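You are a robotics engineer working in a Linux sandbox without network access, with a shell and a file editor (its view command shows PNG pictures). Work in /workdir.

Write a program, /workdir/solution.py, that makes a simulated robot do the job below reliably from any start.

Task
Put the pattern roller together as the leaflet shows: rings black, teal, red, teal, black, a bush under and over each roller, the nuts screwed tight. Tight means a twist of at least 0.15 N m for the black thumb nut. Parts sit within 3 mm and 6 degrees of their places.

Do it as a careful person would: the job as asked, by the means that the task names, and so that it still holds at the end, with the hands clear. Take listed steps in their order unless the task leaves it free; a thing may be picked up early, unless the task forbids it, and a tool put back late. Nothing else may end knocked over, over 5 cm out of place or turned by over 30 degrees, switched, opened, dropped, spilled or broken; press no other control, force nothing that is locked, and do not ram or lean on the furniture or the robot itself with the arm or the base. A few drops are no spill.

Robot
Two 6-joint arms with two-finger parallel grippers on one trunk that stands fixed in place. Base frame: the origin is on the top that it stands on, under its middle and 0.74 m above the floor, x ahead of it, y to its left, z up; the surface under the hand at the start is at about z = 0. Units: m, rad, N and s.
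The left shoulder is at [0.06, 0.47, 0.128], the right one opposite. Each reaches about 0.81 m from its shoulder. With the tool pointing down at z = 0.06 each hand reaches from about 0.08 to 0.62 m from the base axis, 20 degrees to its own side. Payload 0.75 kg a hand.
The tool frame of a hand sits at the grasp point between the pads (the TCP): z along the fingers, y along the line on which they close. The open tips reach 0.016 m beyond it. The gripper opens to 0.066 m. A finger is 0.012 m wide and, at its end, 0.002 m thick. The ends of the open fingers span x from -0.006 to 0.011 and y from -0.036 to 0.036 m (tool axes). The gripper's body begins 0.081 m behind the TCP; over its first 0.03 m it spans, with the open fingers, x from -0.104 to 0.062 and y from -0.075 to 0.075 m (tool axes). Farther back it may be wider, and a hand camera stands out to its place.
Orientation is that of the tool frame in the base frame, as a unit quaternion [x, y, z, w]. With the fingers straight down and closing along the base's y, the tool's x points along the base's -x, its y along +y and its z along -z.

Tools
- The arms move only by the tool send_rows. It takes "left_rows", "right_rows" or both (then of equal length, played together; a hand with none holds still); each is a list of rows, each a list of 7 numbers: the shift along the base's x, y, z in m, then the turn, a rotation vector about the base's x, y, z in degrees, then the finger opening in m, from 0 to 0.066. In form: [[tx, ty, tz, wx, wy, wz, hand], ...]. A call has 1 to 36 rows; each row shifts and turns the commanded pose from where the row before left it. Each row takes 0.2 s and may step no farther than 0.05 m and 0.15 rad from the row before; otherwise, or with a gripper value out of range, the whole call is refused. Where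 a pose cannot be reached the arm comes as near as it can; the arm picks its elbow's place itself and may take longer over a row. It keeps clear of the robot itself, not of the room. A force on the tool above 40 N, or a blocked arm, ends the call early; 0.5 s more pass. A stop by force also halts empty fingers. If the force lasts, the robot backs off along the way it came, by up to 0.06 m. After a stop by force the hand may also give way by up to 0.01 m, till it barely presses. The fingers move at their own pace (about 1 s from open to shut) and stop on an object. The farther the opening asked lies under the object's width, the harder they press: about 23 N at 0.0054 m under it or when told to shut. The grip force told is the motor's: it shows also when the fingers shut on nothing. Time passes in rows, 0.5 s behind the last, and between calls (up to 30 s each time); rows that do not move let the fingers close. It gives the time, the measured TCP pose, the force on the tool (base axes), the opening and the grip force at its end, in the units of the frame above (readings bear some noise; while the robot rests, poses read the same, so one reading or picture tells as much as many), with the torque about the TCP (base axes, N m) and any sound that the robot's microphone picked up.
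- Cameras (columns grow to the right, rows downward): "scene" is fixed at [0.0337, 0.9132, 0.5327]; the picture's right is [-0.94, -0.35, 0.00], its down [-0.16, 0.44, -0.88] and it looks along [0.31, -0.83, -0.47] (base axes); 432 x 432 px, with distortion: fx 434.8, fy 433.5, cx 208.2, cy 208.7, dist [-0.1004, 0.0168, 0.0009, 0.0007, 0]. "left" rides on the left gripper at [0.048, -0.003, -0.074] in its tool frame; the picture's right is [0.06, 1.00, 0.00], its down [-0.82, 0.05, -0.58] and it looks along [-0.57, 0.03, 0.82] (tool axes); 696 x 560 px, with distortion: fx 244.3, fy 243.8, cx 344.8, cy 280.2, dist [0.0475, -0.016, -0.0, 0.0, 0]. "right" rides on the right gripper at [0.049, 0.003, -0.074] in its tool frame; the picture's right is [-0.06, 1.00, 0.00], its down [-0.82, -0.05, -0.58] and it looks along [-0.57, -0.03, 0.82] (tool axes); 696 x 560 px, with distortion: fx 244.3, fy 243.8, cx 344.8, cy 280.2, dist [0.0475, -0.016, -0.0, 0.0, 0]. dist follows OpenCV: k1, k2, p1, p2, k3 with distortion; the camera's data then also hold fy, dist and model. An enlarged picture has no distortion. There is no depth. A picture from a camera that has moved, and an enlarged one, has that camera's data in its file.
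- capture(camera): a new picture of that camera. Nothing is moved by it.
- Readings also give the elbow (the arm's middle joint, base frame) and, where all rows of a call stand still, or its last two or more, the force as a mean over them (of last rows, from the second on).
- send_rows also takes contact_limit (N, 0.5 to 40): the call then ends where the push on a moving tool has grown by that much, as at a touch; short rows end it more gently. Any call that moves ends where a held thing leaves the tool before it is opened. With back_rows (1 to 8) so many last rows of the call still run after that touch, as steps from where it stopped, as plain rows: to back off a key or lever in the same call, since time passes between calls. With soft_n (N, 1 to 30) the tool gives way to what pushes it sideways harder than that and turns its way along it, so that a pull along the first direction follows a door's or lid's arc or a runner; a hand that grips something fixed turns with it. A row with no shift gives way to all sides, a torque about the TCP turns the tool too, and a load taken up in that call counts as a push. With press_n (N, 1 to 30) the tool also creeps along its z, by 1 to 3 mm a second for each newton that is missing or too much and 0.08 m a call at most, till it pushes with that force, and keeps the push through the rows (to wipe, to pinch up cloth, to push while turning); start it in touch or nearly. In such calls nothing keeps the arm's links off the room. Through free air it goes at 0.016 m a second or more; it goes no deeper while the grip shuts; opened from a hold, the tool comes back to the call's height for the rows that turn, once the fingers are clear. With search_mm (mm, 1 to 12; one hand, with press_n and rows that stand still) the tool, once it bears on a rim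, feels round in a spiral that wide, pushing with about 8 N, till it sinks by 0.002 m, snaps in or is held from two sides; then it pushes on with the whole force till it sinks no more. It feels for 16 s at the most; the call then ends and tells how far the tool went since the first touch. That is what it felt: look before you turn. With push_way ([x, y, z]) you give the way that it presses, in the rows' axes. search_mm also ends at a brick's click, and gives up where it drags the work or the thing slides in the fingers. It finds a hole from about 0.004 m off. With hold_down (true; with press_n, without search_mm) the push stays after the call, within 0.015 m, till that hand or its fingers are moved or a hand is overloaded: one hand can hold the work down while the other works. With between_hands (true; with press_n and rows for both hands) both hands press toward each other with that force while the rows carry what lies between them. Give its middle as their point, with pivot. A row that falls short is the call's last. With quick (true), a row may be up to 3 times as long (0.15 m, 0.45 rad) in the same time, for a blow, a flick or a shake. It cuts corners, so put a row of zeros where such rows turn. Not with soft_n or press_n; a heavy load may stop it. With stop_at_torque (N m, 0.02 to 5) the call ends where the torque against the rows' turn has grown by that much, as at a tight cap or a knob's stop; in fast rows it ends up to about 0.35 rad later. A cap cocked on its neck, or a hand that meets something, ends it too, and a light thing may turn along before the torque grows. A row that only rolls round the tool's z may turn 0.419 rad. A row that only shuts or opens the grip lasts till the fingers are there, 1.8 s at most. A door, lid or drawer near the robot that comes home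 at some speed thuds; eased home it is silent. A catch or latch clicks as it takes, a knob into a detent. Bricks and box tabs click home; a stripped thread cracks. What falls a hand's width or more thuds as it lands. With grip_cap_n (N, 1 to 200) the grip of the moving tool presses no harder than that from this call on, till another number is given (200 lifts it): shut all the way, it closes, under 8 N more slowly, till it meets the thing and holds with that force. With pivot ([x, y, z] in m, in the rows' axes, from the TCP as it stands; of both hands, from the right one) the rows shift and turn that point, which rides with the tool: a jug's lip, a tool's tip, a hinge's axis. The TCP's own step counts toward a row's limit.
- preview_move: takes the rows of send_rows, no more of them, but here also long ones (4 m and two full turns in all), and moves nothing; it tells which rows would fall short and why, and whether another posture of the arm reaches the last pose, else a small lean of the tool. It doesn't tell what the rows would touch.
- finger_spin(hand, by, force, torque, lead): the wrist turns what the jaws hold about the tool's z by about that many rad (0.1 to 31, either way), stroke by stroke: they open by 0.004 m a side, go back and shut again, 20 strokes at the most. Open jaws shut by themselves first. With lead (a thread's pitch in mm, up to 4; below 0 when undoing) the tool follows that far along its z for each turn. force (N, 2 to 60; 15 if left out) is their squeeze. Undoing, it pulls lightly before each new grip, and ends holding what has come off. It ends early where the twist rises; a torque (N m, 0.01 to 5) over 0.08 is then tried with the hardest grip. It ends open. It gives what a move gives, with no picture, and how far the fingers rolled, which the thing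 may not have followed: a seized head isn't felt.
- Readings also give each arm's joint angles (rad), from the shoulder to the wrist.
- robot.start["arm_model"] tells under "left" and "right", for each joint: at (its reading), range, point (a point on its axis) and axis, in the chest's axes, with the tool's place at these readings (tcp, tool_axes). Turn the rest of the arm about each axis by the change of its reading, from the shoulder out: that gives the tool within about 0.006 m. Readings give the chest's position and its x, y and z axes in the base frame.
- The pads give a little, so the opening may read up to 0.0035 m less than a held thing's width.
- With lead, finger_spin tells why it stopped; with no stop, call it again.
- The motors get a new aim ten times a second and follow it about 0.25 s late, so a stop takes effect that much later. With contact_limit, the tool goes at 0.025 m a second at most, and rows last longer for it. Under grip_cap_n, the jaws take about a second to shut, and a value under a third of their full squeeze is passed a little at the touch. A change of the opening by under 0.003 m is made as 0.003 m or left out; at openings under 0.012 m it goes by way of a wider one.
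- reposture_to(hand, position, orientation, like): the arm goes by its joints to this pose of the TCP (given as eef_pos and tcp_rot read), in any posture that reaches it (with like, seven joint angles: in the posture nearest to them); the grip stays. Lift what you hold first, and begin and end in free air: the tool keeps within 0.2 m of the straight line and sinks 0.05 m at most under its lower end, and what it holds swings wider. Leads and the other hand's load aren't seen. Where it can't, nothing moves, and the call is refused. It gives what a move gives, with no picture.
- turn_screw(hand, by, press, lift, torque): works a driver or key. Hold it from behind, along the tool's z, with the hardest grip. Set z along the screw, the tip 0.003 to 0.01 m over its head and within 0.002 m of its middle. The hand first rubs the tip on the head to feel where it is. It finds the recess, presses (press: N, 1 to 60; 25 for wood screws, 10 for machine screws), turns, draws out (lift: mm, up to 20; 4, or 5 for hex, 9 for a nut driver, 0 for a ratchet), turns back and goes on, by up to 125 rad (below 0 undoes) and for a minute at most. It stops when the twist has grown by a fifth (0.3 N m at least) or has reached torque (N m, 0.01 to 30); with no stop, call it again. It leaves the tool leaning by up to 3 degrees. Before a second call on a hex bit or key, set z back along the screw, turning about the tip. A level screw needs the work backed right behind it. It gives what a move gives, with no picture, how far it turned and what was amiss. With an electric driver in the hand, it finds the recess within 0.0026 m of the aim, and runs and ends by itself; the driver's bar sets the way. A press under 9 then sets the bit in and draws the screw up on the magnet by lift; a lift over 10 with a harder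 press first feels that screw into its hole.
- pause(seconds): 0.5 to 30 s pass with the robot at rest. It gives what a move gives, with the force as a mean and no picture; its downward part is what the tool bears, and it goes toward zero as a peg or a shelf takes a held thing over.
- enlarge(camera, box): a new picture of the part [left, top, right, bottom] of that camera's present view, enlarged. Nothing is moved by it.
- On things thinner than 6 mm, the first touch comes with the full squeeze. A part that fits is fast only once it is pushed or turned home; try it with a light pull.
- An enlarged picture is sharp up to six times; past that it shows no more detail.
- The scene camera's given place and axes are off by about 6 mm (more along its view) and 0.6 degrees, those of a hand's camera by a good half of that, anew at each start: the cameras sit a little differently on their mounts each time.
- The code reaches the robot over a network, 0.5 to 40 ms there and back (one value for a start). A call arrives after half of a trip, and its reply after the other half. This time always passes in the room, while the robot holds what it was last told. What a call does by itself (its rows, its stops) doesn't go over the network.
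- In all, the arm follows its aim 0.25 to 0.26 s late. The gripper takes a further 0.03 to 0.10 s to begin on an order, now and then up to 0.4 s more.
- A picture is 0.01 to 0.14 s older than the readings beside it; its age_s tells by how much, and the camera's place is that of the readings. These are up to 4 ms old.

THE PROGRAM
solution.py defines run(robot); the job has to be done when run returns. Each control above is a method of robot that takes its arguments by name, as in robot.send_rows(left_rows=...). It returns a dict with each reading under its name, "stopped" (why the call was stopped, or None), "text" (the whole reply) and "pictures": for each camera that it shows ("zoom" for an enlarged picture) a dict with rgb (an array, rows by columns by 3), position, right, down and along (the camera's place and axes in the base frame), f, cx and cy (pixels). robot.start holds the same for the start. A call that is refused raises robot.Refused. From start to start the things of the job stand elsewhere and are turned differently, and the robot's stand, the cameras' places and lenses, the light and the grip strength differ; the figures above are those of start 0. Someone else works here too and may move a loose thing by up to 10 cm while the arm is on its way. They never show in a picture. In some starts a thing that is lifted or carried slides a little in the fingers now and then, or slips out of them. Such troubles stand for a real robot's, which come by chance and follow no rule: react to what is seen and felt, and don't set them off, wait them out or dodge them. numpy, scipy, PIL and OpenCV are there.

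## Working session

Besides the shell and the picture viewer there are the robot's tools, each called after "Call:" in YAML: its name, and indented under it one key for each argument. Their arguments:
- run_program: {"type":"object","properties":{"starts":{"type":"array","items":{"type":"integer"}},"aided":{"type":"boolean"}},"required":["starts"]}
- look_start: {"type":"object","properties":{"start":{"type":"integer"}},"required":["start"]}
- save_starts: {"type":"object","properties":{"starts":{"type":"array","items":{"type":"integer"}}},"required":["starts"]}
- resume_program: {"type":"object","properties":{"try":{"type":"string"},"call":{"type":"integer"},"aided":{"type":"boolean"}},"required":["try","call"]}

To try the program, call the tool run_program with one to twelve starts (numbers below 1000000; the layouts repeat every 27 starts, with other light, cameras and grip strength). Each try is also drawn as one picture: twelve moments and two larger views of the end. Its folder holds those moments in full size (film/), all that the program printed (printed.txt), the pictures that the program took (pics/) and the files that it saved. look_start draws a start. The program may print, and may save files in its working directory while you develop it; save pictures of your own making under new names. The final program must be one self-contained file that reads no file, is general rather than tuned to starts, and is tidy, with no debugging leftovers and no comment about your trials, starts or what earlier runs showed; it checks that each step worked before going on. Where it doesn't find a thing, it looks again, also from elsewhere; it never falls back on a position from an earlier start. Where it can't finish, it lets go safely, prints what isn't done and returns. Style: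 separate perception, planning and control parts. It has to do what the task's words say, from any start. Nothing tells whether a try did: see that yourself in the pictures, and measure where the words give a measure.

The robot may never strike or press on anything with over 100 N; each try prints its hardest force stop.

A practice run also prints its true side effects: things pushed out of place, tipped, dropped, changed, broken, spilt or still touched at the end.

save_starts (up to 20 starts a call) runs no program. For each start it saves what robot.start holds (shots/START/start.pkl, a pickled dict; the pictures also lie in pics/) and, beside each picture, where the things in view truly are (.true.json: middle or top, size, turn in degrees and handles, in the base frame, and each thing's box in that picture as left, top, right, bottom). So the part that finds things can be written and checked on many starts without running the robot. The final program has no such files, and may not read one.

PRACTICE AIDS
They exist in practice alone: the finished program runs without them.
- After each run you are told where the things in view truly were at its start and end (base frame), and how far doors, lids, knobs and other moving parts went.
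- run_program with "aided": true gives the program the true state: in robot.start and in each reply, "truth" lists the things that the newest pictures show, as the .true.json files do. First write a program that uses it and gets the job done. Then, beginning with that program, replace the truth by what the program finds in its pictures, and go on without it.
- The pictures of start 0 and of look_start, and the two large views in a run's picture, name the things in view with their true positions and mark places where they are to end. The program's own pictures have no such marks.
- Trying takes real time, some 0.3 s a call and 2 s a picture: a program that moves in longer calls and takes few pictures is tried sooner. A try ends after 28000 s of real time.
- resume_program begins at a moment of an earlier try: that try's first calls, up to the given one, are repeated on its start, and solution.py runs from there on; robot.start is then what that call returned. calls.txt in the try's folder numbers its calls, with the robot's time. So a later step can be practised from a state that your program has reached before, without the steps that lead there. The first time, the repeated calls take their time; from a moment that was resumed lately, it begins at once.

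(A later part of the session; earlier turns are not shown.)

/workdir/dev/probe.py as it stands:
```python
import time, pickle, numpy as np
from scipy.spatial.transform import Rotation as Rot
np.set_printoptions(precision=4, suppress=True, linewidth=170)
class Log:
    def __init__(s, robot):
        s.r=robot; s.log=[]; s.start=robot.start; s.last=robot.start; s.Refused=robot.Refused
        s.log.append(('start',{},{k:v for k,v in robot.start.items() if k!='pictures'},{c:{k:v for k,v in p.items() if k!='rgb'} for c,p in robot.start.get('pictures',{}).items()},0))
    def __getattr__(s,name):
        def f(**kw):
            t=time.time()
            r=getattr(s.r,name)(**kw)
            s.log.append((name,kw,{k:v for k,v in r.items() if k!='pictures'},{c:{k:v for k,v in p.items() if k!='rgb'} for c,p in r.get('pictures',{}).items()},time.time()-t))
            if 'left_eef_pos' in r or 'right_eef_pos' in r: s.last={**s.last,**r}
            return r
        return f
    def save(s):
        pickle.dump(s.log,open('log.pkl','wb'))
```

```bash
cd /workdir; cat runs/005_start0/printed.txt | head -70
```

```text
[0.3002, -0.4699, 0.3241] [-0.003, 1.0, -0.001, -0.009]
[0, 0, 0, 0, 0, 0] 1 0 t 0.8 [0.3006, -0.47, 0.3241] [-0.003, 1.0, -0.002, -0.008] [1.6, 0.0, 1.3] None [] 0.6
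time_s: 0.8
left_eef_pos: [0.2895, 0.2052, 0.3185]
left_tcp_rot: [0.002, 1.0, 0.008, -0.007]
left_wrist_force: [0.1, -1.2, 0.5]
left_mean force: [0.52, -0.7, 0.46]
left_torque: [-0.01, 0.06, -0.01]
left_width: 0.0659
left_finger_force: 0.1
left_joint angles: [0.857, 0.031, 0.0, 1.227, 0.0, 1.904, 0.853]
left_elbow: [0.1049, 0.4181, 0.426]
right_eef_pos: [0.3006, -0.47, 0.3241]
right_tcp_rot: [-0.003, 1.0, -0.002, -0.008]
right_wrist_force: [1.6, 0.0, 1.3]
right_mean force: [1.15, -0.29, 0.72]
right_torque: [0.04, 0.08, 0.03]
right_width: 0.0659
right_finger_force: 0.0
right_joint angles: [0.003, -0.332, 0.0, 1.588, -0.003, 1.901, -0.003]
right_elbow: [0.0191, -0.47, 0.4308]
right joints allow a turn about the tool's z of: [2.967, -2.967]
chest position: [-0.0, 0.0, 0.128]
chest axes: [[1.0, 0.0, 0.0], [0.0, 1.0, 0.0], [0.0, 0.0, 1.0]]
dict_keys(['stopped', 'text', 'time_s', 'left_eef_pos', 'left_tcp_rot', 'left_wrist_force', 'left_mean force', 'left_torque', 'left_width', 'left_finger_force', 'left_joint angles', 'left_elbow', 'right_eef_pos', 'right_tcp_rot', 'right_wrist_force', 'right_mean force', 'right_torque', 'right_width', 'right_finger_force', 'right_joint angles', 'right_elbow', "right joints allow a turn about the tool's z of", 'chest position', 'chest axes', 'pictures'])
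[0, 0, 0, 0, 0, 0] 1 0 t 1.5 [0.3006, -0.47, 0.3241] [-0.003, 1.0, -0.002, -0.008] [2.0, -0.8, 1.1] None [] 0.5
[0, 0, 0, 0, 0, 0] 1 0 t 2.2 [0.3006, -0.47, 0.3241] [-0.003, 1.0, -0.002, -0.008] [2.2, -0.1, 2.0] None [] 0.51
[0.3006, -0.47, 0.3241]
[0, 0.2, 0, 0, 0, 0] 8 0 t 5.8 [0.2998, -0.2731, 0.3234] [-0.004, 1.0, -0.009, -0.008] [-5.8, -6.7, -8.8] None [] 1.55
[0, 0, 0, 0, 0, 0] 1 0 t 6.5 [0.3001, -0.2728, 0.3237] [-0.003, 1.0, -0.008, -0.008] [-5.0, -6.0, -7.8] None [] 0.88
[0, 0, 0, 0, 0, 0] 1 0 t 7.2 [0.3002, -0.2727, 0.3238] [-0.004, 1.0, -0.008, -0.008] [-4.9, -5.9, -7.5] None [] 0.55
[0.001, 0, 0, 0, 0, 0] 1 0 t 7.9 [0.3007, -0.2722, 0.3229] [-0.004, 1.0, -0.009, -0.009] [-5.4, -6.2, -7.5] None [] 0.55
[0.001, 0, 0, 0, 0, 0] 1 0 t 8.7 [0.3015, -0.2719, 0.3227] [-0.004, 1.0, -0.009, -0.009] [-7.3, -6.6, -8.2] None [] 0.51
[0.001, 0, 0, 0, 0, 0] 1 0 t 9.4 [0.3019, -0.2716, 0.3224] [-0.004, 1.0, -0.009, -0.009] [-6.5, -5.6, -7.4] None [] 0.49
[0.001, 0, 0, 0, 0, 0] 1 0 t 10.1 [0.3029, -0.2705, 0.3219] [-0.004, 1.0, -0.01, -0.01] [-6.4, -5.8, -8.2] None [] 0.54
[0.001, 0, 0, 0, 0, 0] 1 0 t 10.8 [0.3036, -0.27, 0.3215] [-0.004, 1.0, -0.01, -0.01] [-7.3, -5.1, -8.1] None [] 0.54
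[0.001, 0, 0, 0, 0, 0] 1 0 t 11.5 [0.3041, -0.2696, 0.321] [-0.004, 1.0, -0.01, -0.01] [-7.4, -4.0, -7.0] None [] 0.54
[0.001, 0, 0, 0, 0, 0] 1 0 t 12.2 [0.3053, -0.2691, 0.3216] [-0.004, 1.0, -0.009, -0.009] [-6.5, -4.3, -7.2] None [] 0.82
[0.001, 0, 0, 0, 0, 0] 1 0 t 12.9 [0.3062, -0.2688, 0.3212] [-0.004, 1.0, -0.009, -0.009] [-7.3, -5.5, -8.1] None [] 0.51
[-0.001, 0, 0, 0, 0, 0] 1 0 t 13.6 [0.3062, -0.2688, 0.3213] [-0.004, 1.0, -0.009, -0.009] [-7.7, -4.3, -6.7] None [] 0.51
[-0.001, 0, 0, 0, 0, 0] 1 0 t 14.3 [0.3063, -0.2687, 0.3214] [-0.004, 1.0, -0.009, -0.009] [-1.3, -0.5, -1.4] None [] 0.52
[-0.001, 0, 0, 0, 0, 0] 1 0 t 15.1 [0.3064, -0.2686, 0.3214] [-0.004, 1.0, -0.009, -0.009] [3.8, 4.1, 4.4] None [] 0.52
[-0.001, 0, 0, 0, 0, 0] 1 0 t 15.8 [0.3064, -0.2685, 0.3214] [-0.004, 1.0, -0.008, -0.009] [7.3, 4.3, 6.8] None [] 0.53
[-0.001, 0, 0, 0, 0, 0] 1 0 t 16.5 [0.3061, -0.2688, 0.3206] [-0.004, 1.0, -0.009, -0.01] [8.4, 4.6, 6.9] None [] 0.52
[-0.001, 0, 0, 0, 0, 0] 1 0 t 17.2 [0.306, -0.2688, 0.3206] [-0.003, 1.0, -0.009, -0.01] [8.7, 4.8, 6.2] None [] 0.53
[-0.001, 0, 0, 0, 0, 0] 1 0 t 17.9 [0.3059, -0.2688, 0.3206] [-0.003, 1.0, -0.009, -0.01] [8.6, 5.5, 6.6] None [] 0.8
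[-0.001, 0, 0, 0, 0, 0] 1 0 t 18.6 [0.3046, -0.2692, 0.321] [-0.003, 1.0, -0.009, -0.01] [8.8, 5.0, 6.0] None [] 0.51
[0, 0.001, 0, 0, 0, 0] 1 0 t 19.4 [0.3038, -0.2682, 0.3206] [-0.003, 1.0, -0.009, -0.01] [8.0, 4.0, 6.5] None [] 0.59
[0, 0.001, 0, 0, 0, 0] 1 0 t 20.1 [0.3034, -0.2675, 0.3208] [-0.003, 1.0, -0.009, -0.01] [4.5, 1.8, 2.6] None [] 0.59
[0, 0.001, 0, 0, 0, 0] 1 0 t 20.8 [0.3026, -0.267, 0.3208] [-0.003, 1.0, -0.009, -0.01] [4.7, 2.6, 2.8] None [] 0.51
[0, 0.001, 0, 0, 0, 0] 1 0 t 21.5 [0.3021, -0.2669, 0.3209] [-0.003, 1.0, -0.009, -0.01] [-1.2, -2.6, -3.8] None [] 0.52
[0, 0.001, 0, 0, 0, 0] 1 0 t 22.2 [0.3013, -0.2661, 0.321] [-0.003, 1.0, -0.009, -0.01] [-3.5, -4.3, -7.1] None [] 0.53
[0, 0.001, 0, 0, 0, 0] 1 0 t 22.9 [0.3011, -0.2655, 0.3217] [-0.003, 1.0, -0.009, -0.01] [-4.8, -5.0, -7.9] None [] 0.5
[0, 0.001, 0, 0, 0, 0] 1 0 t 23.6 [0.3007, -0.265, 0.3216] [-0.003, 1.0, -0.009, -0.009] [-3.1, -4.7, -3.7] None [] 0.79
[0, 0.001, 0, 0, 0, 0] 1 0 t 24.3 [0.3005, -0.2641, 0.3218] [-0.003, 1.0, -0.009, -0.009] [-3.8, -4.4, -3.8] None [] 0.57
[0, -0.001, 0, 0, 0, 0] 1 0 t 25.1 [0.3005, -0.2641, 0.3218] [-0.003, 1.0, -0.009, -0.009] [-3.8, -4.6, -4.6] None [] 0.54
[0, -0.001, 0, 0, 0, 0] 1 0 t 25.8 [0.3008, -0.2637, 0.3219] [-0.003, 1.0, -0.008, -0.007] [-0.7, -1.9, -0.2] None [] 0.51
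[0, -0.001, 0, 0, 0, 0] 1 0 t 26.5 [0.3008, -0.2637, 0.3219] [-0.003, 1.0, -0.008, -0.007] [-0.3, 0.5, -1.5] None [] 0.53
[0, -0.001, 0, 0, 0, 0] 1 0 t 27.2 [0.3008, -0.2637, 0.3219] [-0.003, 1.0, -0.008, -0.007] [-0.5, 2.1, -0.6] None [] 0.5
[0, -0.001, 0, 0, 0, 0] 1 0 t 27.9 [0.3008, -0.2637, 0.3219] [-0.003, 1.0, -0.008, -0.007] [2.9, 5.0, 4.0] None [] 0.5
[0, -0.001, 0, 0, 0, 0] 1 0 t 28.6 [0.3008, -0.2642, 0.3213] [-0.004, 1.0, -0.009, -0.008] [7.1, 7.7, 6.4] None [] 0.55
[0, -0.001, 0, 0, 0, 0] 1 0 t 29.3 [0.3013, -0.2656, 0.3216] [-0.004, 1.0, -0.008, -0.008] [6.2, 6.9, 6.5] None [] 0.89
[0, -0.001, 0, 0, 0, 0] 1 0 t 30.0 [0.3002, -0.2666, 0.321] [-0.004, 1.0, -0.009, -0.009] [6.4, 8.4, 8.4] None [] 0.51
[0, 0, 0.001, 0, 0, 0] 1 0 t 30.8 [0.3001, -0.2675, 0.3209] [-0.004, 1.0, -0.01, -0.009] [2.3, 3.5, 0.5] None [] 0.54
[0, 0, 0.001, 0, 0, 0] 1 0 t 31.5 [0.2996, -0.268, 0.321] [-0.004, 1.0, -0.011, -0.011] [0.8, 2.0, -2.8] None [] 0.52
[0, 0, 0.001, 0, 0, 0] 1 0 t 32.2 [0.2992, -0.2685, 0.321] [-0.004, 1.0, -0.011, -0.012] [-4.0, -0.1, -6.5] None [] 0.53
[0, 0, 0.001, 0, 0, 0] 1 0 t 32.9 [0.2993, -0.2684, 0.3234] [-0.004, 1.0, -0.01, -0.011] [-3.8, -3.2, -7.2] None [] 0.54
[0, 0, 0.001, 0, 0, 0] 1 0 t 33.6 [0.299, -0.2685, 0.3253] [-0.004, 1.0, -0.01, -0.01] [-4.5, -3.6, -7.3] None [] 0.56
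[0, 0, 0.001, 0, 0, 0] 1 0 t 34.3 [0.299, -0.2685, 0.3254] [-0.004, 1.0, -0.01, -0.01] [-4.7, -2.2, -6.7] None [] 0.54
[0, 0, 0.001, 0, 0, 0] 1 0 t 35.0 [0.2985, -0.2688, 0.3277] [-0.004, 1.0, -0.01, -0.01] [-5.6, -3.8, -8.4] None [] 0.82
```

```bash
cd /workdir; cat >> dev/probe.py <<'E'

DOWN=np.array([[-1.,0,0],[0,1,0],[0,0,-1]])
def Rz(d): return Rot.from_euler('z',d,degrees=True).as_matrix()
def Ry(d): return Rot.from_euler('y',d,degrees=True).as_matrix()
def Rx(d): return Rot.from_euler('x',d,degrees=True).as_matrix()
def tool(yaw=0,pitch=0,roll=0):
    "pitch>0: fingers point forward (away from camera side)"
    return Rz(yaw)@Ry(-pitch)@Rx(roll)@DOWN
class Arm:
    def __init__(s,L,side):
        s.L=L; s.side=side; s.p,s.R=s.read(); s.w=L.last[side+'_width']; s.w=min(s.w,0.066)
    def read(s):
        r=s.L.last
        return np.array(r[s.side+'_eef_pos']),Rot.from_quat(r[s.side+'_tcp_rot']).as_matrix()
    def rows(s,p,R,w=None,step=0.04,astep=0.14,n=None):
        p=np.array(p,float); w=s.w if w is None else w
        dv=Rot.from_matrix(R@s.R.T).as_rotvec(); dp=p-s.p
        n=n or int(max(1,np.ceil(np.linalg.norm(dp)/step),np.ceil(np.linalg.norm(dv)/astep)))
        s.p,s.R,s.w=p,R,w
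        return [[*map(float,dp/n),*map(float,np.degrees(dv/n)),float(w)]]*n
    def send(s,rows,**kw):
        while rows:
            r=s.L.send_rows(**{s.side+'_rows':rows[:36]},**kw); rows=rows[36:]
            if r['stopped']: print('STOPPED',s.side,r['stopped']); break
        return r
    def go(s,p,R=None,w=None,step=0.04,n=None,**kw):
        r=s.send(s.rows(p,s.R if R is None else R,w,step,n=n),**kw)
        pp,RR=s.read()
        print(s.side,'t',r['time_s'],'cmd',s.p,'err mm',(pp-s.p)*1000,'deg',np.degrees(Rot.from_matrix(RR@s.R.T).as_rotvec()).round(2),'F',r[s.side+'_wrist_force'],'w',r[s.side+'_width'])
        return r
    def cam(s):
        P=s.L.start['pictures'][s.side]; r=s.L.start
        p0=np.array(r[s.side+'_eef_pos']);R0=Rot.from_quat(r[s.side+'_tcp_rot']).as_matrix()
        p,R=s.read()
        C=np.c_[P['right'],P['down'],P['along']]
        return p+R@R0.T@(P['position']-p0),R@R0.T@C,P
    def zoom(s,X,z):
        c,C,P=s.cam(); v=C.T@(np.array(X)-c); x=v[:2]/v[2]; r2=x@x
        x=x*(1+P['dist'][0]*r2+P['dist'][1]*r2*r2); u=P['f']*x+[P['cx'],P['cy']]
        hw,hh=348/z,280/z
        u=np.clip(u,[hw,hh],[696-hw,560-hh])
        return s.L.enlarge(camera=s.side,box=[int(u[0]-hw),int(u[1]-hh),int(u[0]+hw),int(u[1]+hh)])
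    def shot(s): return s.L.capture(camera=s.side)
E
cat > solution.py <<'E'
import sys; sys.path.insert(0,'/workdir/dev')
from probe import *
def run(robot):
    L=Log(robot)
    try:
        l=Arm(L,'left'); r=Arm(L,'right')
        r.go([0.25,-0.25,0.27],tool(0,0))
        r.shot()
        # nut upside down
        r.go([0.15,-0.116,0.25],tool(0,-20)); r.shot(); r.zoom([0.151,-0.116,0.01],5)
        r.go([0.30,-0.30,0.25],tool(0,0))
        r.go([0.48,-0.285,0.09],tool(0,0)); r.shot(); r.zoom([0.51,-0.285,0.024],4)
        r.go([0.43,-0.33,0.20],tool(0,0))
        r.go([0.40,-0.33,0.16],tool(-100,0)) 
        r.shot()
        r.go([0.30,-0.25,0.25],tool(0,0))
        l.go([0.38,0.30,0.09],tool(0,0)); l.shot(); l.zoom([0.431,0.341,0.019],5); l.zoom([0.365,0.34,0.04],2.5)
        l.go([0.28,0.2,0.25],tool(0,0))
        l.go([0.30,0.06,0.22],tool(0,10)); l.shot(); l.zoom([0.33,0.093,0.16],4); l.zoom([0.33,0.04,0.16],4); l.zoom([0.33,-0.013,0.16],4)
        l.go([0.30,0.20,0.25],tool(-90,10))
        l.go([0.33,0.20,0.16],tool(-90,45)); l.shot(); l.zoom([0.33,0.093,0.16],4)
        l.go([0.30,0.12,0.30],tool(-90,55))
        r.go([0.30,-0.10,0.30],tool(0,0))
        l.shot()
        r.go([0.30,-0.10,0.30],tool(90,0))
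        l.shot(); L.capture(camera='scene')
    finally:
        L.save()
E
```

```text
(no output)
```

Call:
run_program:
  starts: [22]

```text
start 22: the program ran to its end; ended at 29 s after 33 calls; force stops 0; side effects: none; picture: runs/006_start22/film.png
truly, at the start (base frame, m): white bush middle [0.508, 0.02, 0.019], turned -99.0 degrees; white bush middle [0.514, 0.409, 0.019], turned 149.0 degrees; white bush middle [0.431, 0.341, 0.019], turned -116.0 degrees; white bush middle [0.438, 0.259, 0.019], turned -170.0 degrees; foam feed roller middle [0.32, -0.153, 0.062], turned -20.0 degrees; black stripe ring middle [0.205, 0.407, 0.021], turned 94.0 degrees; teal dot ring middle [0.25, 0.134, 0.023], turned -24.0 degrees; red leaf ring middle [0.365, 0.34, 0.032], turned -90.0 degrees; teal dot ring middle [0.266, 0.321, 0.023], turned 0.0 degrees; black stripe ring middle [0.339, 0.168, 0.021], turned 0.0 degrees; roller handle middle [0.187, -0.225, 0.043], turned 7.0 degrees; blue side plate middle [0.455, 0.04, 0.029], turned -90.0 degrees; black thumb nut middle [0.51, -0.285, 0.024], turned 108.0 degrees; black thumb nut middle [0.22, -0.088, 0.024], turned 24.0 degrees; black thumb nut middle [0.151, -0.116, 0.01], turned 0.0 degrees; roller cage middle [0.33, 0.04, 0.094], turned -90.0 degrees
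truly, at the end (base frame, m): white bush middle [0.508, 0.02, 0.019], turned -99.0 degrees; white bush middle [0.514, 0.409, 0.019], turned 149.0 degrees; white bush middle [0.431, 0.341, 0.019], turned -116.0 degrees; white bush middle [0.438, 0.259, 0.019], turned -170.0 degrees; foam feed roller middle [0.32, -0.153, 0.062], turned -20.0 degrees; black stripe ring middle [0.205, 0.407, 0.021], turned 94.0 degrees; teal dot ring middle [0.25, 0.134, 0.023], turned -24.0 degrees; red leaf ring middle [0.365, 0.34, 0.032], turned -90.0 degrees; teal dot ring middle [0.266, 0.321, 0.023], turned 0.0 degrees; black stripe ring middle [0.339, 0.168, 0.021], turned 0.0 degrees; roller handle middle [0.187, -0.225, 0.043], turned 7.0 degrees; blue side plate middle [0.455, 0.04, 0.029], turned -90.0 degrees; black thumb nut middle [0.51, -0.285, 0.024], turned 108.0 degrees; black thumb nut middle [0.22, -0.088, 0.024], turned 24.0 degrees; black thumb nut middle [0.151, -0.116, 0.01], turned 0.0 degrees; roller cage middle [0.33, 0.04, 0.094], turned -90.0 degrees
right t 1.6 cmd [ 0.25 -0.25  0.27] err mm [0.6 1.7 3.5] deg [ 0.34 -0.11  0.  ] F [4.0, 5.9, 4.7] w 0.0659
right t 3.1 cmd [ 0.15  -0.116  0.25 ] err mm [ 0.8 -4.8  1.5] deg [ 0.09 -0.42 -0.13] F [-3.5, -9.7, -6.4] w 0.0659
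right t 4.8 cmd [ 0.3  -0.3   0.25] err mm [-0.5  0.6  4.7] deg [ 0.69  0.8  -0.11] F [6.7, 4.9, 4.9] w 0.0659
right t 6.7 cmd [ 0.48  -0.285  0.09 ] err mm [-7.4 -2.5  1.6] deg [ 0.8   0.92 -0.11] F [-11.0, -3.7, -1.3] w 0.0659
right t 8.1 cmd [ 0.43 -0.33  0.2 ] err mm [-1.2  0.  -4.3] deg [ 0.8   1.03 -0.11] F [5.8, 3.9, 0.1] w 0.0659
right t 11.2 cmd [ 0.4  -0.33  0.16] err mm [ 0.2 -3.   0. ] deg [-1.2   0.19  0.18] F [9.9, 3.3, 2.8] w 0.0659
right t 14.3 cmd [ 0.3  -0.25  0.25] err mm [-0.8 -2.2 -4.2] deg [-0.34  0.8  -0.57] F [0.1, 0.4, -6.1] w 0.0659
left t 16.0 cmd [0.38 0.3  0.09] err mm [-2.  -0.5  4.2] deg [-0.34 -0.46  0.  ] F [-0.2, -0.5, 2.3] w 0.0659
left t 17.8 cmd [0.28 0.2  0.25] err mm [-2.2  0.7 -4.8] deg [ 0.34  0.34 -0.23] F [-0.7, 2.6, -4.3] w 0.0659
left t 19.1 cmd [0.3  0.06 0.22] err mm [-3.3  2.5 -2.1] deg [ 0.35  0.24 -0.08] F [-4.4, 10.9, -4.6] w 0.0659
left t 22.1 cmd [0.3  0.2  0.25] err mm [ 0.3 -1.8 -1.1] deg [ 0.1   1.62 -0.06] F [6.0, -7.7, 3.2] w 0.0659
left t 23.6 cmd [0.33 0.2  0.16] err mm [-2.4  1.5  4.2] deg [-0.    0.96 -1.28] F [0.4, -1.1, 3.4] w 0.0659
left t 25.2 cmd [0.3  0.12 0.3 ] err mm [ 1.4  1.9 -8.1] deg [ 0.75  2.13 -0.65] F [0.8, 0.1, -4.2] w 0.0659
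right t 26.5 cmd [ 0.3 -0.1  0.3] err mm [ 0.6 -4.  -1.1] deg [0.11 0.23 0.11] F [-8.1, -11.7, -9.2] w 0.0659
right t 29.4 cmd [ 0.3 -0.1  0.3] err mm [-1.   0.1  0.7] deg [-0.41  1.86 -0.49] F [-3.6, -6.0, -4.4] w 0.0659
```

```bash
cd /workdir; cat > dev/mont.py <<'E'
import sys,glob
from PIL import Image, ImageDraw
def mont(files,out,cols=2,scale=1.0,gain=1.0):
    ims=[Image.open(f).convert('RGB') for f in files]
    w=int(max(i.width for i in ims)*scale); h=int(max(i.height for i in ims)*scale)
    W=Image.new('RGB',(w*cols,h*((len(ims)+cols-1)//cols)))
    for k,(m,f) in enumerate(zip(ims,files)):
        if gain!=1: m=m.point(lambda v:int(255*(v/255)**(1/gain)))
        m=m.resize((int(m.width*scale),int(m.height*scale)),Image.LANCZOS); ImageDraw.Draw(m).text((3,3),f.split('/')[-1],fill=(255,255,0))
        W.paste(m,((k%cols)*w,(k//cols)*h))
    W.save(out)
if __name__=='__main__':
    run=glob.glob(f'/workdir/runs/{sys.argv[1]}*')[0]
    fs=[glob.glob(f'{run}/pics/{int(i):03d}_*.png')[0] for i in sys.argv[2].split(',')]
    mont(fs,'/workdir/pics/m.png',int(sys.argv[3]) if len(sys.argv)>3 else 2,float(sys.argv[4]) if len(sys.argv)>4 else 1,float(sys.argv[5]) if len(sys.argv)>5 else 1)
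E
ls runs/006_start22/pics/*.png | xargs -n1 basename | tr '\n' ' '; python3 dev/mont.py 006 3,5,8,9,11,15 3 0.7 1.5
```

```text
000_left.png 000_right.png 000_scene.png 002_right.png 004_right.png 005_zoom.png 009_right.png 010_zoom.png 013_right.png 017_left.png 018_zoom.png 019_zoom.png 022_left.png 023_zoom.png 024_zoom.png 025_zoom.png 029_left.png 030_zoom.png 033_left.png 036_left.png 037_scene.png Traceback (most recent call last):
  File "/workdir/dev/mont.py", line 14, in <module>
    fs=[glob.glob(f'{run}/pics/{int(i):03d}_*.png')[0] for i in sys.argv[2].split(',')]
        ~~~~~~~~~~~~~~~~~~~~~~~~~~~~~~~~~~~~~~~~~~~^^^
IndexError: list index out of range
```

View /workdir/pics/m.png

```text
The path /workdir/pics/m.png does not exist. Please provide a valid path.
```

```bash
cd /workdir; python3 dev/mont.py 006 5,10,18,19,23,25,30,33,36 3 0.75 1.5
```

```text
(no output)
```

View /workdir/pics/m.png

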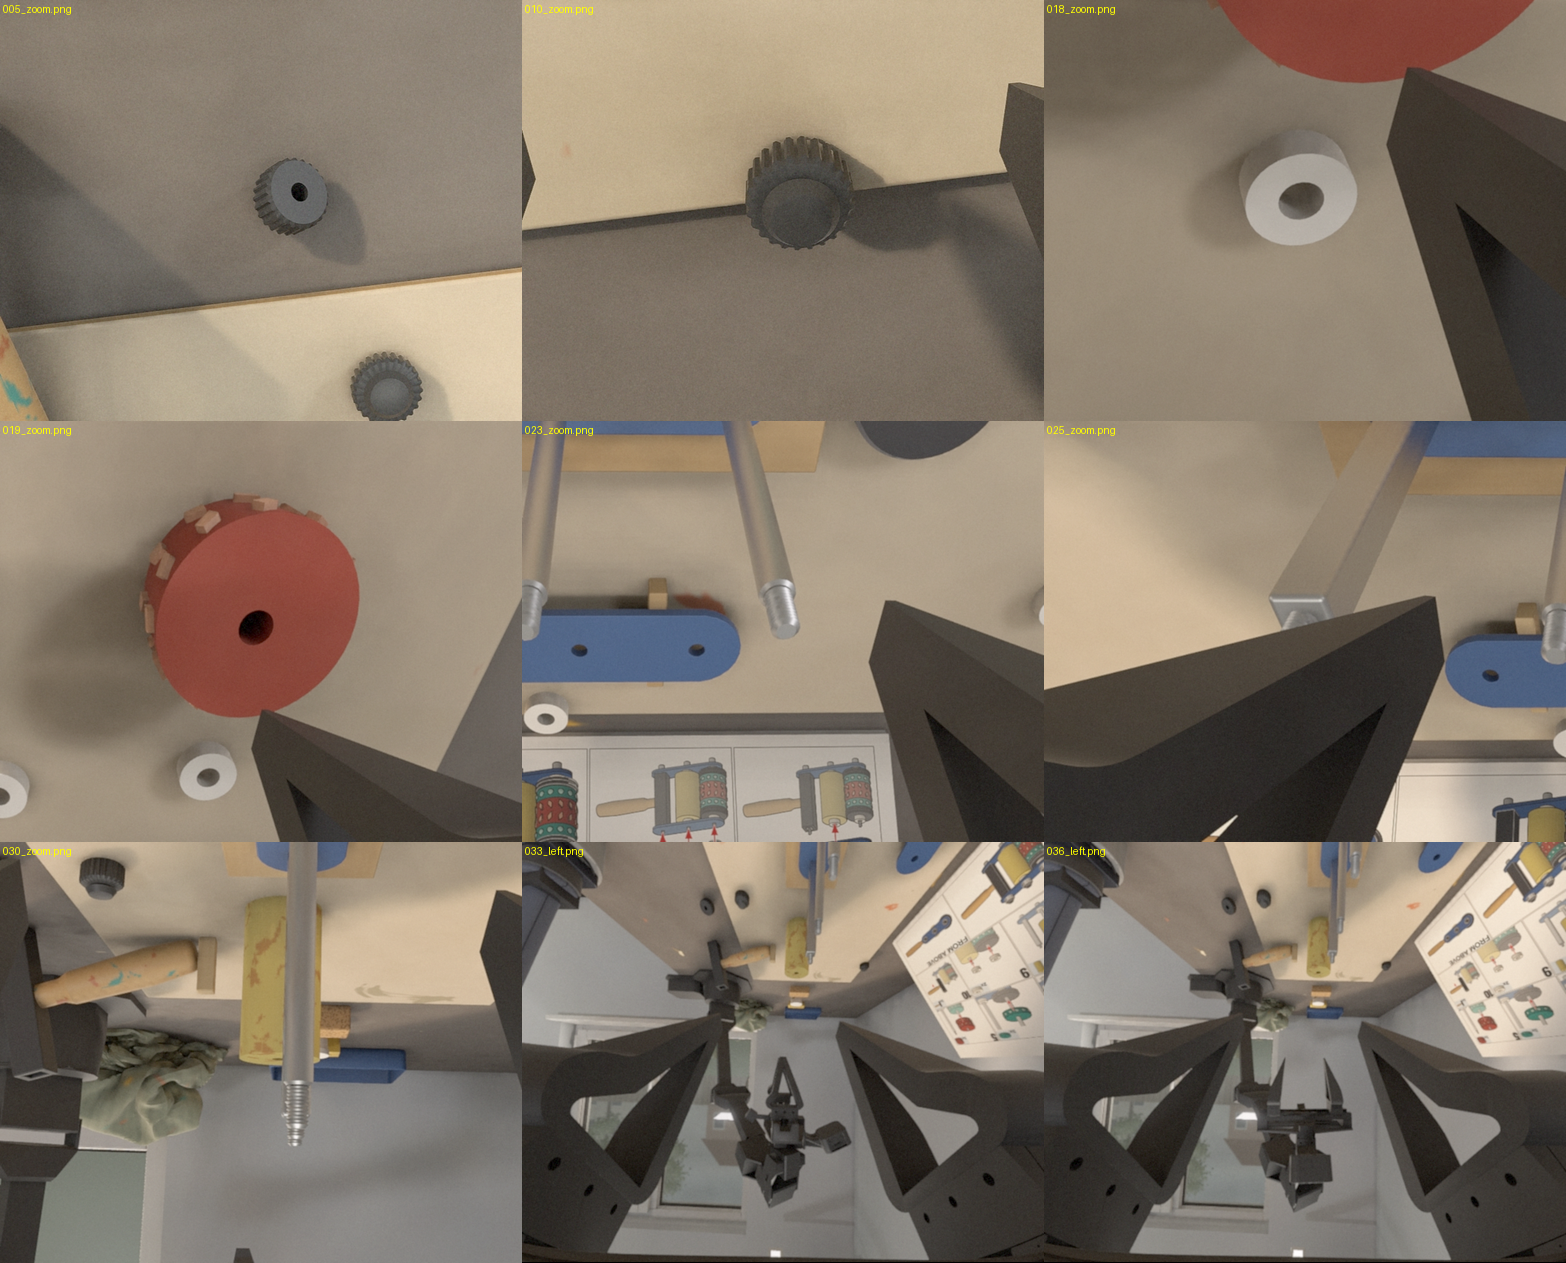

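```bash
cd /workdir; cat > solution.py <<'E'
import sys; sys.path.insert(0,'/workdir/dev')
from probe import *
def run(robot):
    L=Log(robot)
    rng=np.random.default_rng(1)
    try:
        l=Arm(L,'left'); r=Arm(L,'right')
        for a,b,sg in((l,r,1),(r,l,-1)):
            b.go(b.p+[0,0,0.04]); b.go([0.22,-sg*0.50,0.30],tool(0,0))
            for i in range(22):
                while True:
                    p=np.array([rng.uniform(0.2,0.42),sg*rng.uniform(-0.03,0.36),rng.uniform(0.21,0.30)])
                    yaw=rng.uniform(-120,120); pitch=rng.uniform(-40,15); roll=rng.uniform(-15,15)
                    R=tool(yaw,pitch,roll)
                    c=p+R@[0.048,0,-0.074]; d=R@[-0.45,0,0.89]; g=c-d*c[2]/d[2]
                    if 0.25<g[0]<0.45 and -0.1<sg*g[1]<0.3 and c[0]<0.43: break
                # via yaw interpolation
                y0=getattr(a,'yaw',0); 
                if abs(yaw-y0)>150: a.go(a.p,tool((yaw+y0)/2,0))
                a.yaw=yaw
                a.go(p,R); a.shot()
            a.go([0.3,sg*0.3,0.3],tool(0,0))
    finally:
        L.save()
E
```

```text
(no output)
```

Call:
run_program:
  starts: [2,23,20]
  aided: true

```text
start 2: the program ran to its end; ended at 144 s after 102 calls; force stops 0; side effects: none; picture: runs/007_start2/film.png
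truly, at the start (base frame, m): white bush middle [0.448, -0.064, 0.019], turned -67.0 degrees; white bush middle [0.436, 0.283, 0.019], turned 14.0 degrees; white bush middle [0.488, 0.43, 0.019], turned -170.0 degrees; white bush middle [0.438, 0.326, 0.019], turned -4.0 degrees; foam feed roller middle [0.469, -0.128, 0.062], turned -15.0 degrees; black stripe ring middle [0.283, 0.448, 0.018], turned -113.0 degrees; teal dot ring middle [0.227, 0.186, 0.023], turned 163.0 degrees; red leaf ring middle [0.341, 0.338, 0.032], turned -113.0 degrees; teal dot ring middle [0.176, 0.328, 0.019], turned -152.0 degrees; black stripe ring middle [0.38, 0.177, 0.021], turned 161.0 degrees; roller handle middle [0.265, -0.277, 0.07], turned -90.0 degrees; blue side plate middle [0.455, 0.04, 0.029], turned -90.0 degrees; black thumb nut middle [0.452, -0.396, 0.024], turned 47.0 degrees; black thumb nut middle [0.318, -0.176, 0.024], turned 2.0 degrees; black thumb nut middle [0.209, -0.29, 0.024], turned -119.0 degrees; roller cage middle [0.33, 0.04, 0.094], turned -90.0 degrees
truly, at the end (base frame, m): white bush middle [0.448, -0.064, 0.019], turned -67.0 degrees; white bush middle [0.436, 0.283, 0.019], turned 14.0 degrees; white bush middle [0.488, 0.43, 0.019], turned -170.0 degrees; white bush middle [0.438, 0.326, 0.019], turned -4.0 degrees; foam feed roller middle [0.469, -0.128, 0.062], turned -15.0 degrees; black stripe ring middle [0.283, 0.448, 0.018], turned -113.0 degrees; teal dot ring middle [0.227, 0.186, 0.023], turned 163.0 degrees; red leaf ring middle [0.341, 0.338, 0.032], turned -113.0 degrees; teal dot ring middle [0.176, 0.328, 0.019], turned -152.0 degrees; black stripe ring middle [0.38, 0.177, 0.021], turned 161.0 degrees; roller handle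 middle [0.265, -0.277, 0.07], turned -90.0 degrees; blue side plate middle [0.455, 0.04, 0.029], turned -90.0 degrees; black thumb nut middle [0.452, -0.396, 0.024], turned 47.0 degrees; black thumb nut middle [0.318, -0.176, 0.024], turned 2.0 degrees; black thumb nut middle [0.209, -0.29, 0.024], turned -119.0 degrees; cork block middle [0.35, -0.49, 0.014], turned 0.0 degrees
 [-13.9675 -85.1837 -24.8367] deg [ 0.48 -7.05  8.52] F [5.9, 0.2, 2.9] w 0.066
right t 98.9 cmd [ 0.261  -0.1846  0.2602] err mm [-16.3693 -85.9759 -25.0668] deg [2.84 7.   7.95] F [-7.7, -4.3, -5.4] w 0.066
right t 102.2 cmd [ 0.4127 -0.1487  0.2854] err mm [-16.6657 -85.749  -27.0724] deg [ 4.02 -3.96  8.83] F [-6.9, -5.5, -4.7] w 0.066
right t 105.6 cmd [ 0.4127 -0.1487  0.2854] err mm [-15.5657 -85.049  -26.5724] deg [0.32 7.46 8.49] F [-11.0, -7.2, -7.2] w 0.066
right t 109.0 cmd [ 0.3365 -0.0675  0.2459] err mm [-13.6705 -82.4928 -26.8362] deg [-6.64  0.35  8.97] F [3.0, 4.3, 2.6] w 0.066
right t 111.8 cmd [ 0.3365 -0.0675  0.2459] err mm [-14.1705 -80.2928 -31.3362] deg [-3.45  6.87  9.99] F [9.4, 11.3, 4.8] w 0.066
right t 114.5 cmd [ 0.2598 -0.1948  0.2825] err mm [-13.9927 -82.8204 -23.1904] deg [ 5.64 -0.89  9.86] F [4.9, 3.2, 4.0] w 0.066
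right t 117.4 cmd [ 0.3641 -0.0195  0.2826] err mm [ -62.4086 -163.1422  -26.5714] deg [  1.8    5.63 -53.51] F [-9.7, -8.9, -4.3] w 0.066
right t 120.0 cmd [ 0.2433 -0.065   0.2545] err mm [ -61.3836 -163.6378  -22.9605] deg [ 19.86  -1.58 -48.86] F [4.0, 3.3, 4.2] w 0.066
right t 122.9 cmd [ 0.2469 -0.2736  0.235 ] err mm [ -63.4962 -160.2537  -21.0064] deg [  5.18  24.23 -47.89] F [3.9, 2.2, 1.2] w 0.066
right t 125.3 cmd [ 0.2384 -0.1592  0.2439] err mm [ -63.6645 -165.1705  -21.4668] deg [ 26.03  -1.42 -45.78] F [1.1, -0.2, 0.5] w 0.066
right t 126.3 cmd [ 0.2434 -0.1561  0.2447] err mm [ -64.9267 -166.0039  -23.0264] deg [ 14.88  -7.04 -49.91] F [-5.9, -2.3, -5.9] w 0.066
right t 129.0 cmd [ 0.3049 -0.2194  0.2446] err mm [ -66.9556 -163.7059  -22.6614] deg [ -0.65  20.58 -49.9 ] F [-4.8, -0.9, -4.4] w 0.066
right t 132.0 cmd [ 0.3049 -0.2194  0.2446] err mm [ -62.3556 -165.1059  -21.1614] deg [ 30.03   9.44 -42.19] F [5.7, -0.2, 3.7] w 0.066
right t 134.9 cmd [ 0.3422 -0.0787  0.274 ] err mm [ -63.1721 -168.3805  -26.0232] deg [ -0.05 -13.25 -51.09] F [-2.7, -6.6, -6.2] w 0.066
right t 138.7 cmd [ 0.2202 -0.0519  0.2993] err mm [ -59.3772 -167.8016  -25.3518] deg [ 32.51  21.35 -36.91] F [-2.1, -3.5, -5.9] w 0.066
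right t 140.3 cmd [ 0.3499 -0.1416  0.2475] err mm [ -65.4165 -164.4248  -22.8778] deg [ 10.8    7.24 -51.87] F [-7.4, -2.6, -4.2] w 0.066
right t 141.8 cmd [ 0.2229 -0.1236  0.2223] err mm [ -58.8983 -166.3472  -18.6471] deg [ 27.15  -6.18 -44.84] F [3.5, 2.7, 4.6] w 0.066
right t 143.6 cmd [ 0.3 -0.3  0.3] err mm [ -64.1 -165.3  -24.3] deg [ 31.63  -3.57 -43.28] F [-1.7, 2.3, -6.1] w 0.066

start 23: the program ran to its end; ended at 145 s after 102 calls; force stops 0; side effects: none; picture: runs/007_start23/film.png
truly, at the start (base frame, m): white bush middle [0.399, 0.051, 0.019], turned 84.0 degrees; white bush middle [0.494, 0.425, 0.019], turned -133.0 degrees; white bush middle [0.329, 0.378, 0.019], turned 88.0 degrees; white bush middle [0.396, 0.401, 0.019], turned 48.0 degrees; foam feed roller middle [0.336, -0.165, 0.062], turned 179.0 degrees; black stripe ring middle [0.396, 0.3, 0.021], turned 86.0 degrees; teal dot ring middle [0.265, 0.21, 0.023], turned -90.0 degrees; red leaf ring middle [0.187, 0.233, 0.032], turned 41.0 degrees; teal dot ring middle [0.252, 0.074, 0.023], turned -90.0 degrees; black stripe ring middle [0.381, 0.196, 0.021], turned 49.0 degrees; roller handle middle [0.265, -0.277, 0.07], turned -90.0 degrees; blue side plate middle [0.455, 0.04, 0.029], turned -90.0 degrees; black thumb nut middle [0.431, -0.378, 0.024], turned 151.0 degrees; black thumb nut middle [0.337, -0.449, 0.012], turned 80.0 degrees; black thumb nut middle [0.368, -0.241, 0.024], turned 89.0 degrees; roller cage middle [0.33, 0.04, 0.094], turned -90.0 degrees
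truly, at the end (base frame, m): white bush middle [0.399, 0.051, 0.019], turned 84.0 degrees; white bush middle [0.494, 0.425, 0.019], turned -133.0 degrees; white bush middle [0.329, 0.378, 0.019], turned 88.0 degrees; white bush middle [0.396, 0.401, 0.019], turned 48.0 degrees; foam feed roller middle [0.336, -0.165, 0.062], turned 179.0 degrees; black stripe ring middle [0.396, 0.3, 0.021], turned 86.0 degrees; teal dot ring middle [0.265, 0.21, 0.023], turned -90.0 degrees; red leaf ring middle [0.187, 0.233, 0.032], turned 41.0 degrees; teal dot ring middle [0.252, 0.074, 0.023], turned -90.0 degrees; black stripe ring middle [0.381, 0.196, 0.021], turned 49.0 degrees; roller handle middle [0.265, -0.277, 0.07], turned -90.0 degrees; blue side plate middle [0.455, 0.04, 0.029], turned -90.0 degrees; black thumb nut middle [0.431, -0.378, 0.024], turned 151.0 degrees; black thumb nut middle [0.337, -0.449, 0.012], turned 80.0 degrees; black thumb nut middle [0.368, -0.241, 0.024], turned 89.0 degrees; cork block middle [0.35, -0.49, 0.014], turned 0.0 degrees
24.0367] deg [-0.26 -5.49  6.24] F [7.3, 0.4, 2.6] w 0.0659
right t 100.3 cmd [ 0.261  -0.1846  0.2602] err mm [-12.9693 -68.1759 -25.0668] deg [2.66 5.63 5.98] F [-5.9, -4.4, -4.4] w 0.0659
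right t 103.7 cmd [ 0.4127 -0.1487  0.2854] err mm [-15.9657 -67.849  -27.2724] deg [ 2.85 -3.13  6.95] F [-7.8, -6.1, -5.2] w 0.0659
right t 107.0 cmd [ 0.4127 -0.1487  0.2854] err mm [-13.4657 -66.849  -27.6724] deg [0.56 5.85 6.19] F [-11.1, -7.9, -7.4] w 0.0659
right t 110.4 cmd [ 0.3365 -0.0675  0.2459] err mm [-11.9705 -66.5928 -21.0362] deg [-4.86  0.92  6.48] F [1.1, 0.8, 4.0] w 0.0659
right t 113.2 cmd [ 0.3365 -0.0675  0.2459] err mm [-12.2705 -62.3928 -32.3362] deg [-2.44  6.03  7.93] F [9.5, 12.0, 4.4] w 0.0659
right t 115.9 cmd [ 0.2598 -0.1948  0.2825] err mm [-11.4927 -65.4204 -22.6904] deg [ 4.38 -1.1   7.46] F [6.3, 3.7, 4.7] w 0.0659
right t 118.9 cmd [ 0.3641 -0.0195  0.2826] err mm [ -59.9086 -143.5422  -27.8714] deg [  2.43   4.2  -55.04] F [-9.2, -9.2, -4.9] w 0.0659
right t 121.4 cmd [ 0.2433 -0.065   0.2545] err mm [ -58.5836 -143.6378  -23.0605] deg [ 18.95  -2.63 -50.27] F [5.4, 3.9, 4.0] w 0.0659
right t 124.4 cmd [ 0.2469 -0.2736  0.235 ] err mm [ -59.0962 -140.6537  -23.1064] deg [  6.39  23.44 -49.21] F [4.9, 3.1, 3.1] w 0.0659
right t 126.8 cmd [ 0.2384 -0.1592  0.2439] err mm [ -62.4645 -147.6705  -25.9668] deg [ 25.47  -2.64 -47.22] F [-1.3, -3.8, -5.4] w 0.0659
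right t 127.8 cmd [ 0.2434 -0.1561  0.2447] err mm [ -62.4267 -145.9039  -24.3264] deg [ 14.39  -8.92 -51.32] F [-5.0, -3.2, -4.3] w 0.0659
right t 130.6 cmd [ 0.3049 -0.2194  0.2446] err mm [ -62.5556 -144.7059  -23.6614] deg [  0.99  20.18 -51.22] F [-6.4, -1.1, -5.2] w 0.0659
right t 133.6 cmd [ 0.3049 -0.2194  0.2446] err mm [ -59.9556 -145.2059  -23.5614] deg [ 30.25   8.15 -43.84] F [5.3, 1.4, 3.5] w 0.0659
right t 136.6 cmd [ 0.3422 -0.0787  0.274 ] err mm [ -59.8721 -148.5805  -28.4232] deg [ -1.39 -12.8  -52.48] F [-2.5, -6.6, -5.0] w 0.0659
right t 140.3 cmd [ 0.2202 -0.0519  0.2993] err mm [ -56.3772 -148.5016  -25.4518] deg [ 33.16  20.44 -38.32] F [-1.9, -5.8, -6.6] w 0.0659
right t 141.9 cmd [ 0.3499 -0.1416  0.2475] err mm [ -63.5165 -145.5248  -24.7778] deg [ 10.75   5.73 -53.51] F [-8.0, -3.3, -4.3] w 0.0659
right t 143.5 cmd [ 0.2229 -0.1236  0.2223] err mm [ -58.5983 -143.8472  -22.4471] deg [ 26.51  -7.6  -46.35] F [3.7, 4.4, 3.7] w 0.0659
right t 145.3 cmd [ 0.3 -0.3  0.3] err mm [ -60.5 -143.7  -26.2] deg [ 30.6   -4.64 -44.77] F [-2.6, 2.0, -5.8] w 0.0659

start 20: the program ran to its end; ended at 145 s after 102 calls; force stops 0; side effects: none; picture: runs/007_start20/film.png
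truly, at the start (base frame, m): white bush middle [0.397, -0.027, 0.019], turned -61.0 degrees; white bush middle [0.483, 0.411, 0.019], turned -21.0 degrees; white bush middle [0.314, 0.447, 0.012], turned 171.0 degrees; white bush middle [0.542, 0.276, 0.005], turned 42.0 degrees; foam feed roller middle [0.382, -0.118, 0.062], turned -44.0 degrees; black stripe ring middle [0.29, 0.384, 0.021], turned 83.0 degrees; teal dot ring middle [0.179, 0.28, 0.021], turned -49.0 degrees; red leaf ring middle [0.365, 0.34, 0.032], turned -90.0 degrees; teal dot ring middle [0.245, 0.089, 0.023], turned 79.0 degrees; black stripe ring middle [0.353, 0.225, 0.021], turned 118.0 degrees; roller handle middle [0.265, -0.277, 0.07], turned -90.0 degrees; blue side plate middle [0.455, 0.04, 0.029], turned -90.0 degrees; black thumb nut middle [0.474, -0.351, 0.024], turned 111.0 degrees; black thumb nut middle [0.211, -0.225, 0.024], turned 57.0 degrees; black thumb nut middle [0.273, -0.031, 0.024], turned -1.0 degrees; roller cage middle [0.33, 0.04, 0.094], turned -90.0 degrees
truly, at the end (base frame, m): white bush middle [0.397, -0.027, 0.019], turned -61.0 degrees; white bush middle [0.483, 0.411, 0.019], turned -21.0 degrees; white bush middle [0.314, 0.447, 0.012], turned 171.0 degrees; white bush middle [0.542, 0.276, 0.005], turned 42.0 degrees; foam feed roller middle [0.382, -0.118, 0.062], turned -44.0 degrees; black stripe ring middle [0.29, 0.384, 0.021], turned 83.0 degrees; teal dot ring middle [0.179, 0.28, 0.021], turned -49.0 degrees; red leaf ring middle [0.365, 0.34, 0.032], turned -90.0 degrees; teal dot ring middle [0.245, 0.089, 0.023], turned 79.0 degrees; black stripe ring middle [0.353, 0.225, 0.021], turned 118.0 degrees; roller handle middle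 [0.265, -0.277, 0.07], turned -90.0 degrees; blue side plate middle [0.455, 0.04, 0.029], turned -90.0 degrees; black thumb nut middle [0.474, -0.351, 0.024], turned 111.0 degrees; black thumb nut middle [0.211, -0.225, 0.024], turned 57.0 degrees; black thumb nut middle [0.273, -0.031, 0.024], turned -1.0 degrees; cork block middle [0.35, -0.49, 0.014], turned 0.0 degrees
12.8675 -77.8837 -21.6367] deg [ 0.46 -6.54  7.8 ] F [7.1, -0.7, 3.1] w 0.066
right t 100.1 cmd [ 0.261  -0.1846  0.2602] err mm [-14.3693 -79.2759 -22.7668] deg [2.43 6.43 7.54] F [-5.7, -5.5, -4.8] w 0.066
right t 103.5 cmd [ 0.4127 -0.1487  0.2854] err mm [-16.2657 -79.449  -26.0724] deg [ 4.07 -3.69  8.22] F [-7.4, -5.9, -4.3] w 0.066
right t 106.8 cmd [ 0.4127 -0.1487  0.2854] err mm [-14.3657 -78.549  -23.7724] deg [0.32 7.11 7.57] F [-10.3, -7.8, -7.6] w 0.066
right t 110.2 cmd [ 0.3365 -0.0675  0.2459] err mm [-11.6705 -76.2928 -22.9362] deg [-6.23  0.3   8.2 ] F [3.3, 3.8, 3.8] w 0.066
right t 113.0 cmd [ 0.3365 -0.0675  0.2459] err mm [-13.2705 -73.3928 -28.8362] deg [-3.2   6.8   9.26] F [9.4, 11.5, 3.7] w 0.066
right t 115.7 cmd [ 0.2598 -0.1948  0.2825] err mm [-12.6927 -75.7204 -22.3904] deg [ 5.56 -0.99  9.11] F [6.3, 3.4, 3.9] w 0.066
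right t 118.5 cmd [ 0.3641 -0.0195  0.2826] err mm [ -59.9086 -157.3422  -25.1714] deg [  1.98   4.96 -54.55] F [-11.3, -9.1, -6.0] w 0.066
right t 121.2 cmd [ 0.2433 -0.065   0.2545] err mm [ -59.2836 -157.0378  -23.4605] deg [ 19.68  -2.26 -49.83] F [5.4, 3.9, 4.3] w 0.066
right t 124.1 cmd [ 0.2469 -0.2736  0.235 ] err mm [ -62.9962 -154.5537  -23.5064] deg [  5.52  24.36 -48.56] F [-2.5, 2.7, -2.8] w 0.066
right t 126.5 cmd [ 0.2384 -0.1592  0.2439] err mm [ -61.1645 -157.9705  -23.7668] deg [ 25.77  -2.26 -46.94] F [3.5, 0.5, 1.0] w 0.066
right t 127.5 cmd [ 0.2434 -0.1561  0.2447] err mm [ -63.8267 -158.4039  -24.4264] deg [ 14.83  -7.76 -50.86] F [-5.0, -2.9, -5.4] w 0.066
right t 130.3 cmd [ 0.3049 -0.2194  0.2446] err mm [ -63.9556 -156.5059  -23.3614] deg [  0.04  20.38 -50.65] F [-7.0, -1.7, -4.5] w 0.066
right t 133.3 cmd [ 0.3049 -0.2194  0.2446] err mm [ -60.7556 -157.4059  -21.6614] deg [ 30.38   9.03 -42.77] F [5.2, 0.9, 3.3] w 0.066
right t 136.4 cmd [ 0.3422 -0.0787  0.274 ] err mm [ -61.6721 -158.7805  -26.2232] deg [ -0.51 -13.29 -52.26] F [-2.3, -6.8, -6.2] w 0.066
right t 140.3 cmd [ 0.2202 -0.0519  0.2993] err mm [ -59.9772 -159.2016  -26.0518] deg [ 33.    21.02 -37.16] F [-1.7, -4.9, -5.9] w 0.066
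right t 141.9 cmd [ 0.3499 -0.1416  0.2475] err mm [ -63.7165 -156.5248  -23.6778] deg [ 10.79   6.58 -52.76] F [-7.4, -2.4, -4.9] w 0.066
right t 143.5 cmd [ 0.2229 -0.1236  0.2223] err mm [ -60.3983 -157.3472  -19.6471] deg [ 26.8   -6.8  -45.84] F [2.8, 2.0, 4.2] w 0.066
right t 145.2 cmd [ 0.3 -0.3  0.3] err mm [ -60.7 -157.2  -24.6] deg [ 31.16  -4.16 -43.89] F [-2.9, 3.6, -5.9] w 0.066
```

```bash
cd /workdir; ls runs
```

```text
003_start1
004_start8
005_start0
006_start22
007_start2
007_start20
007_start23
```

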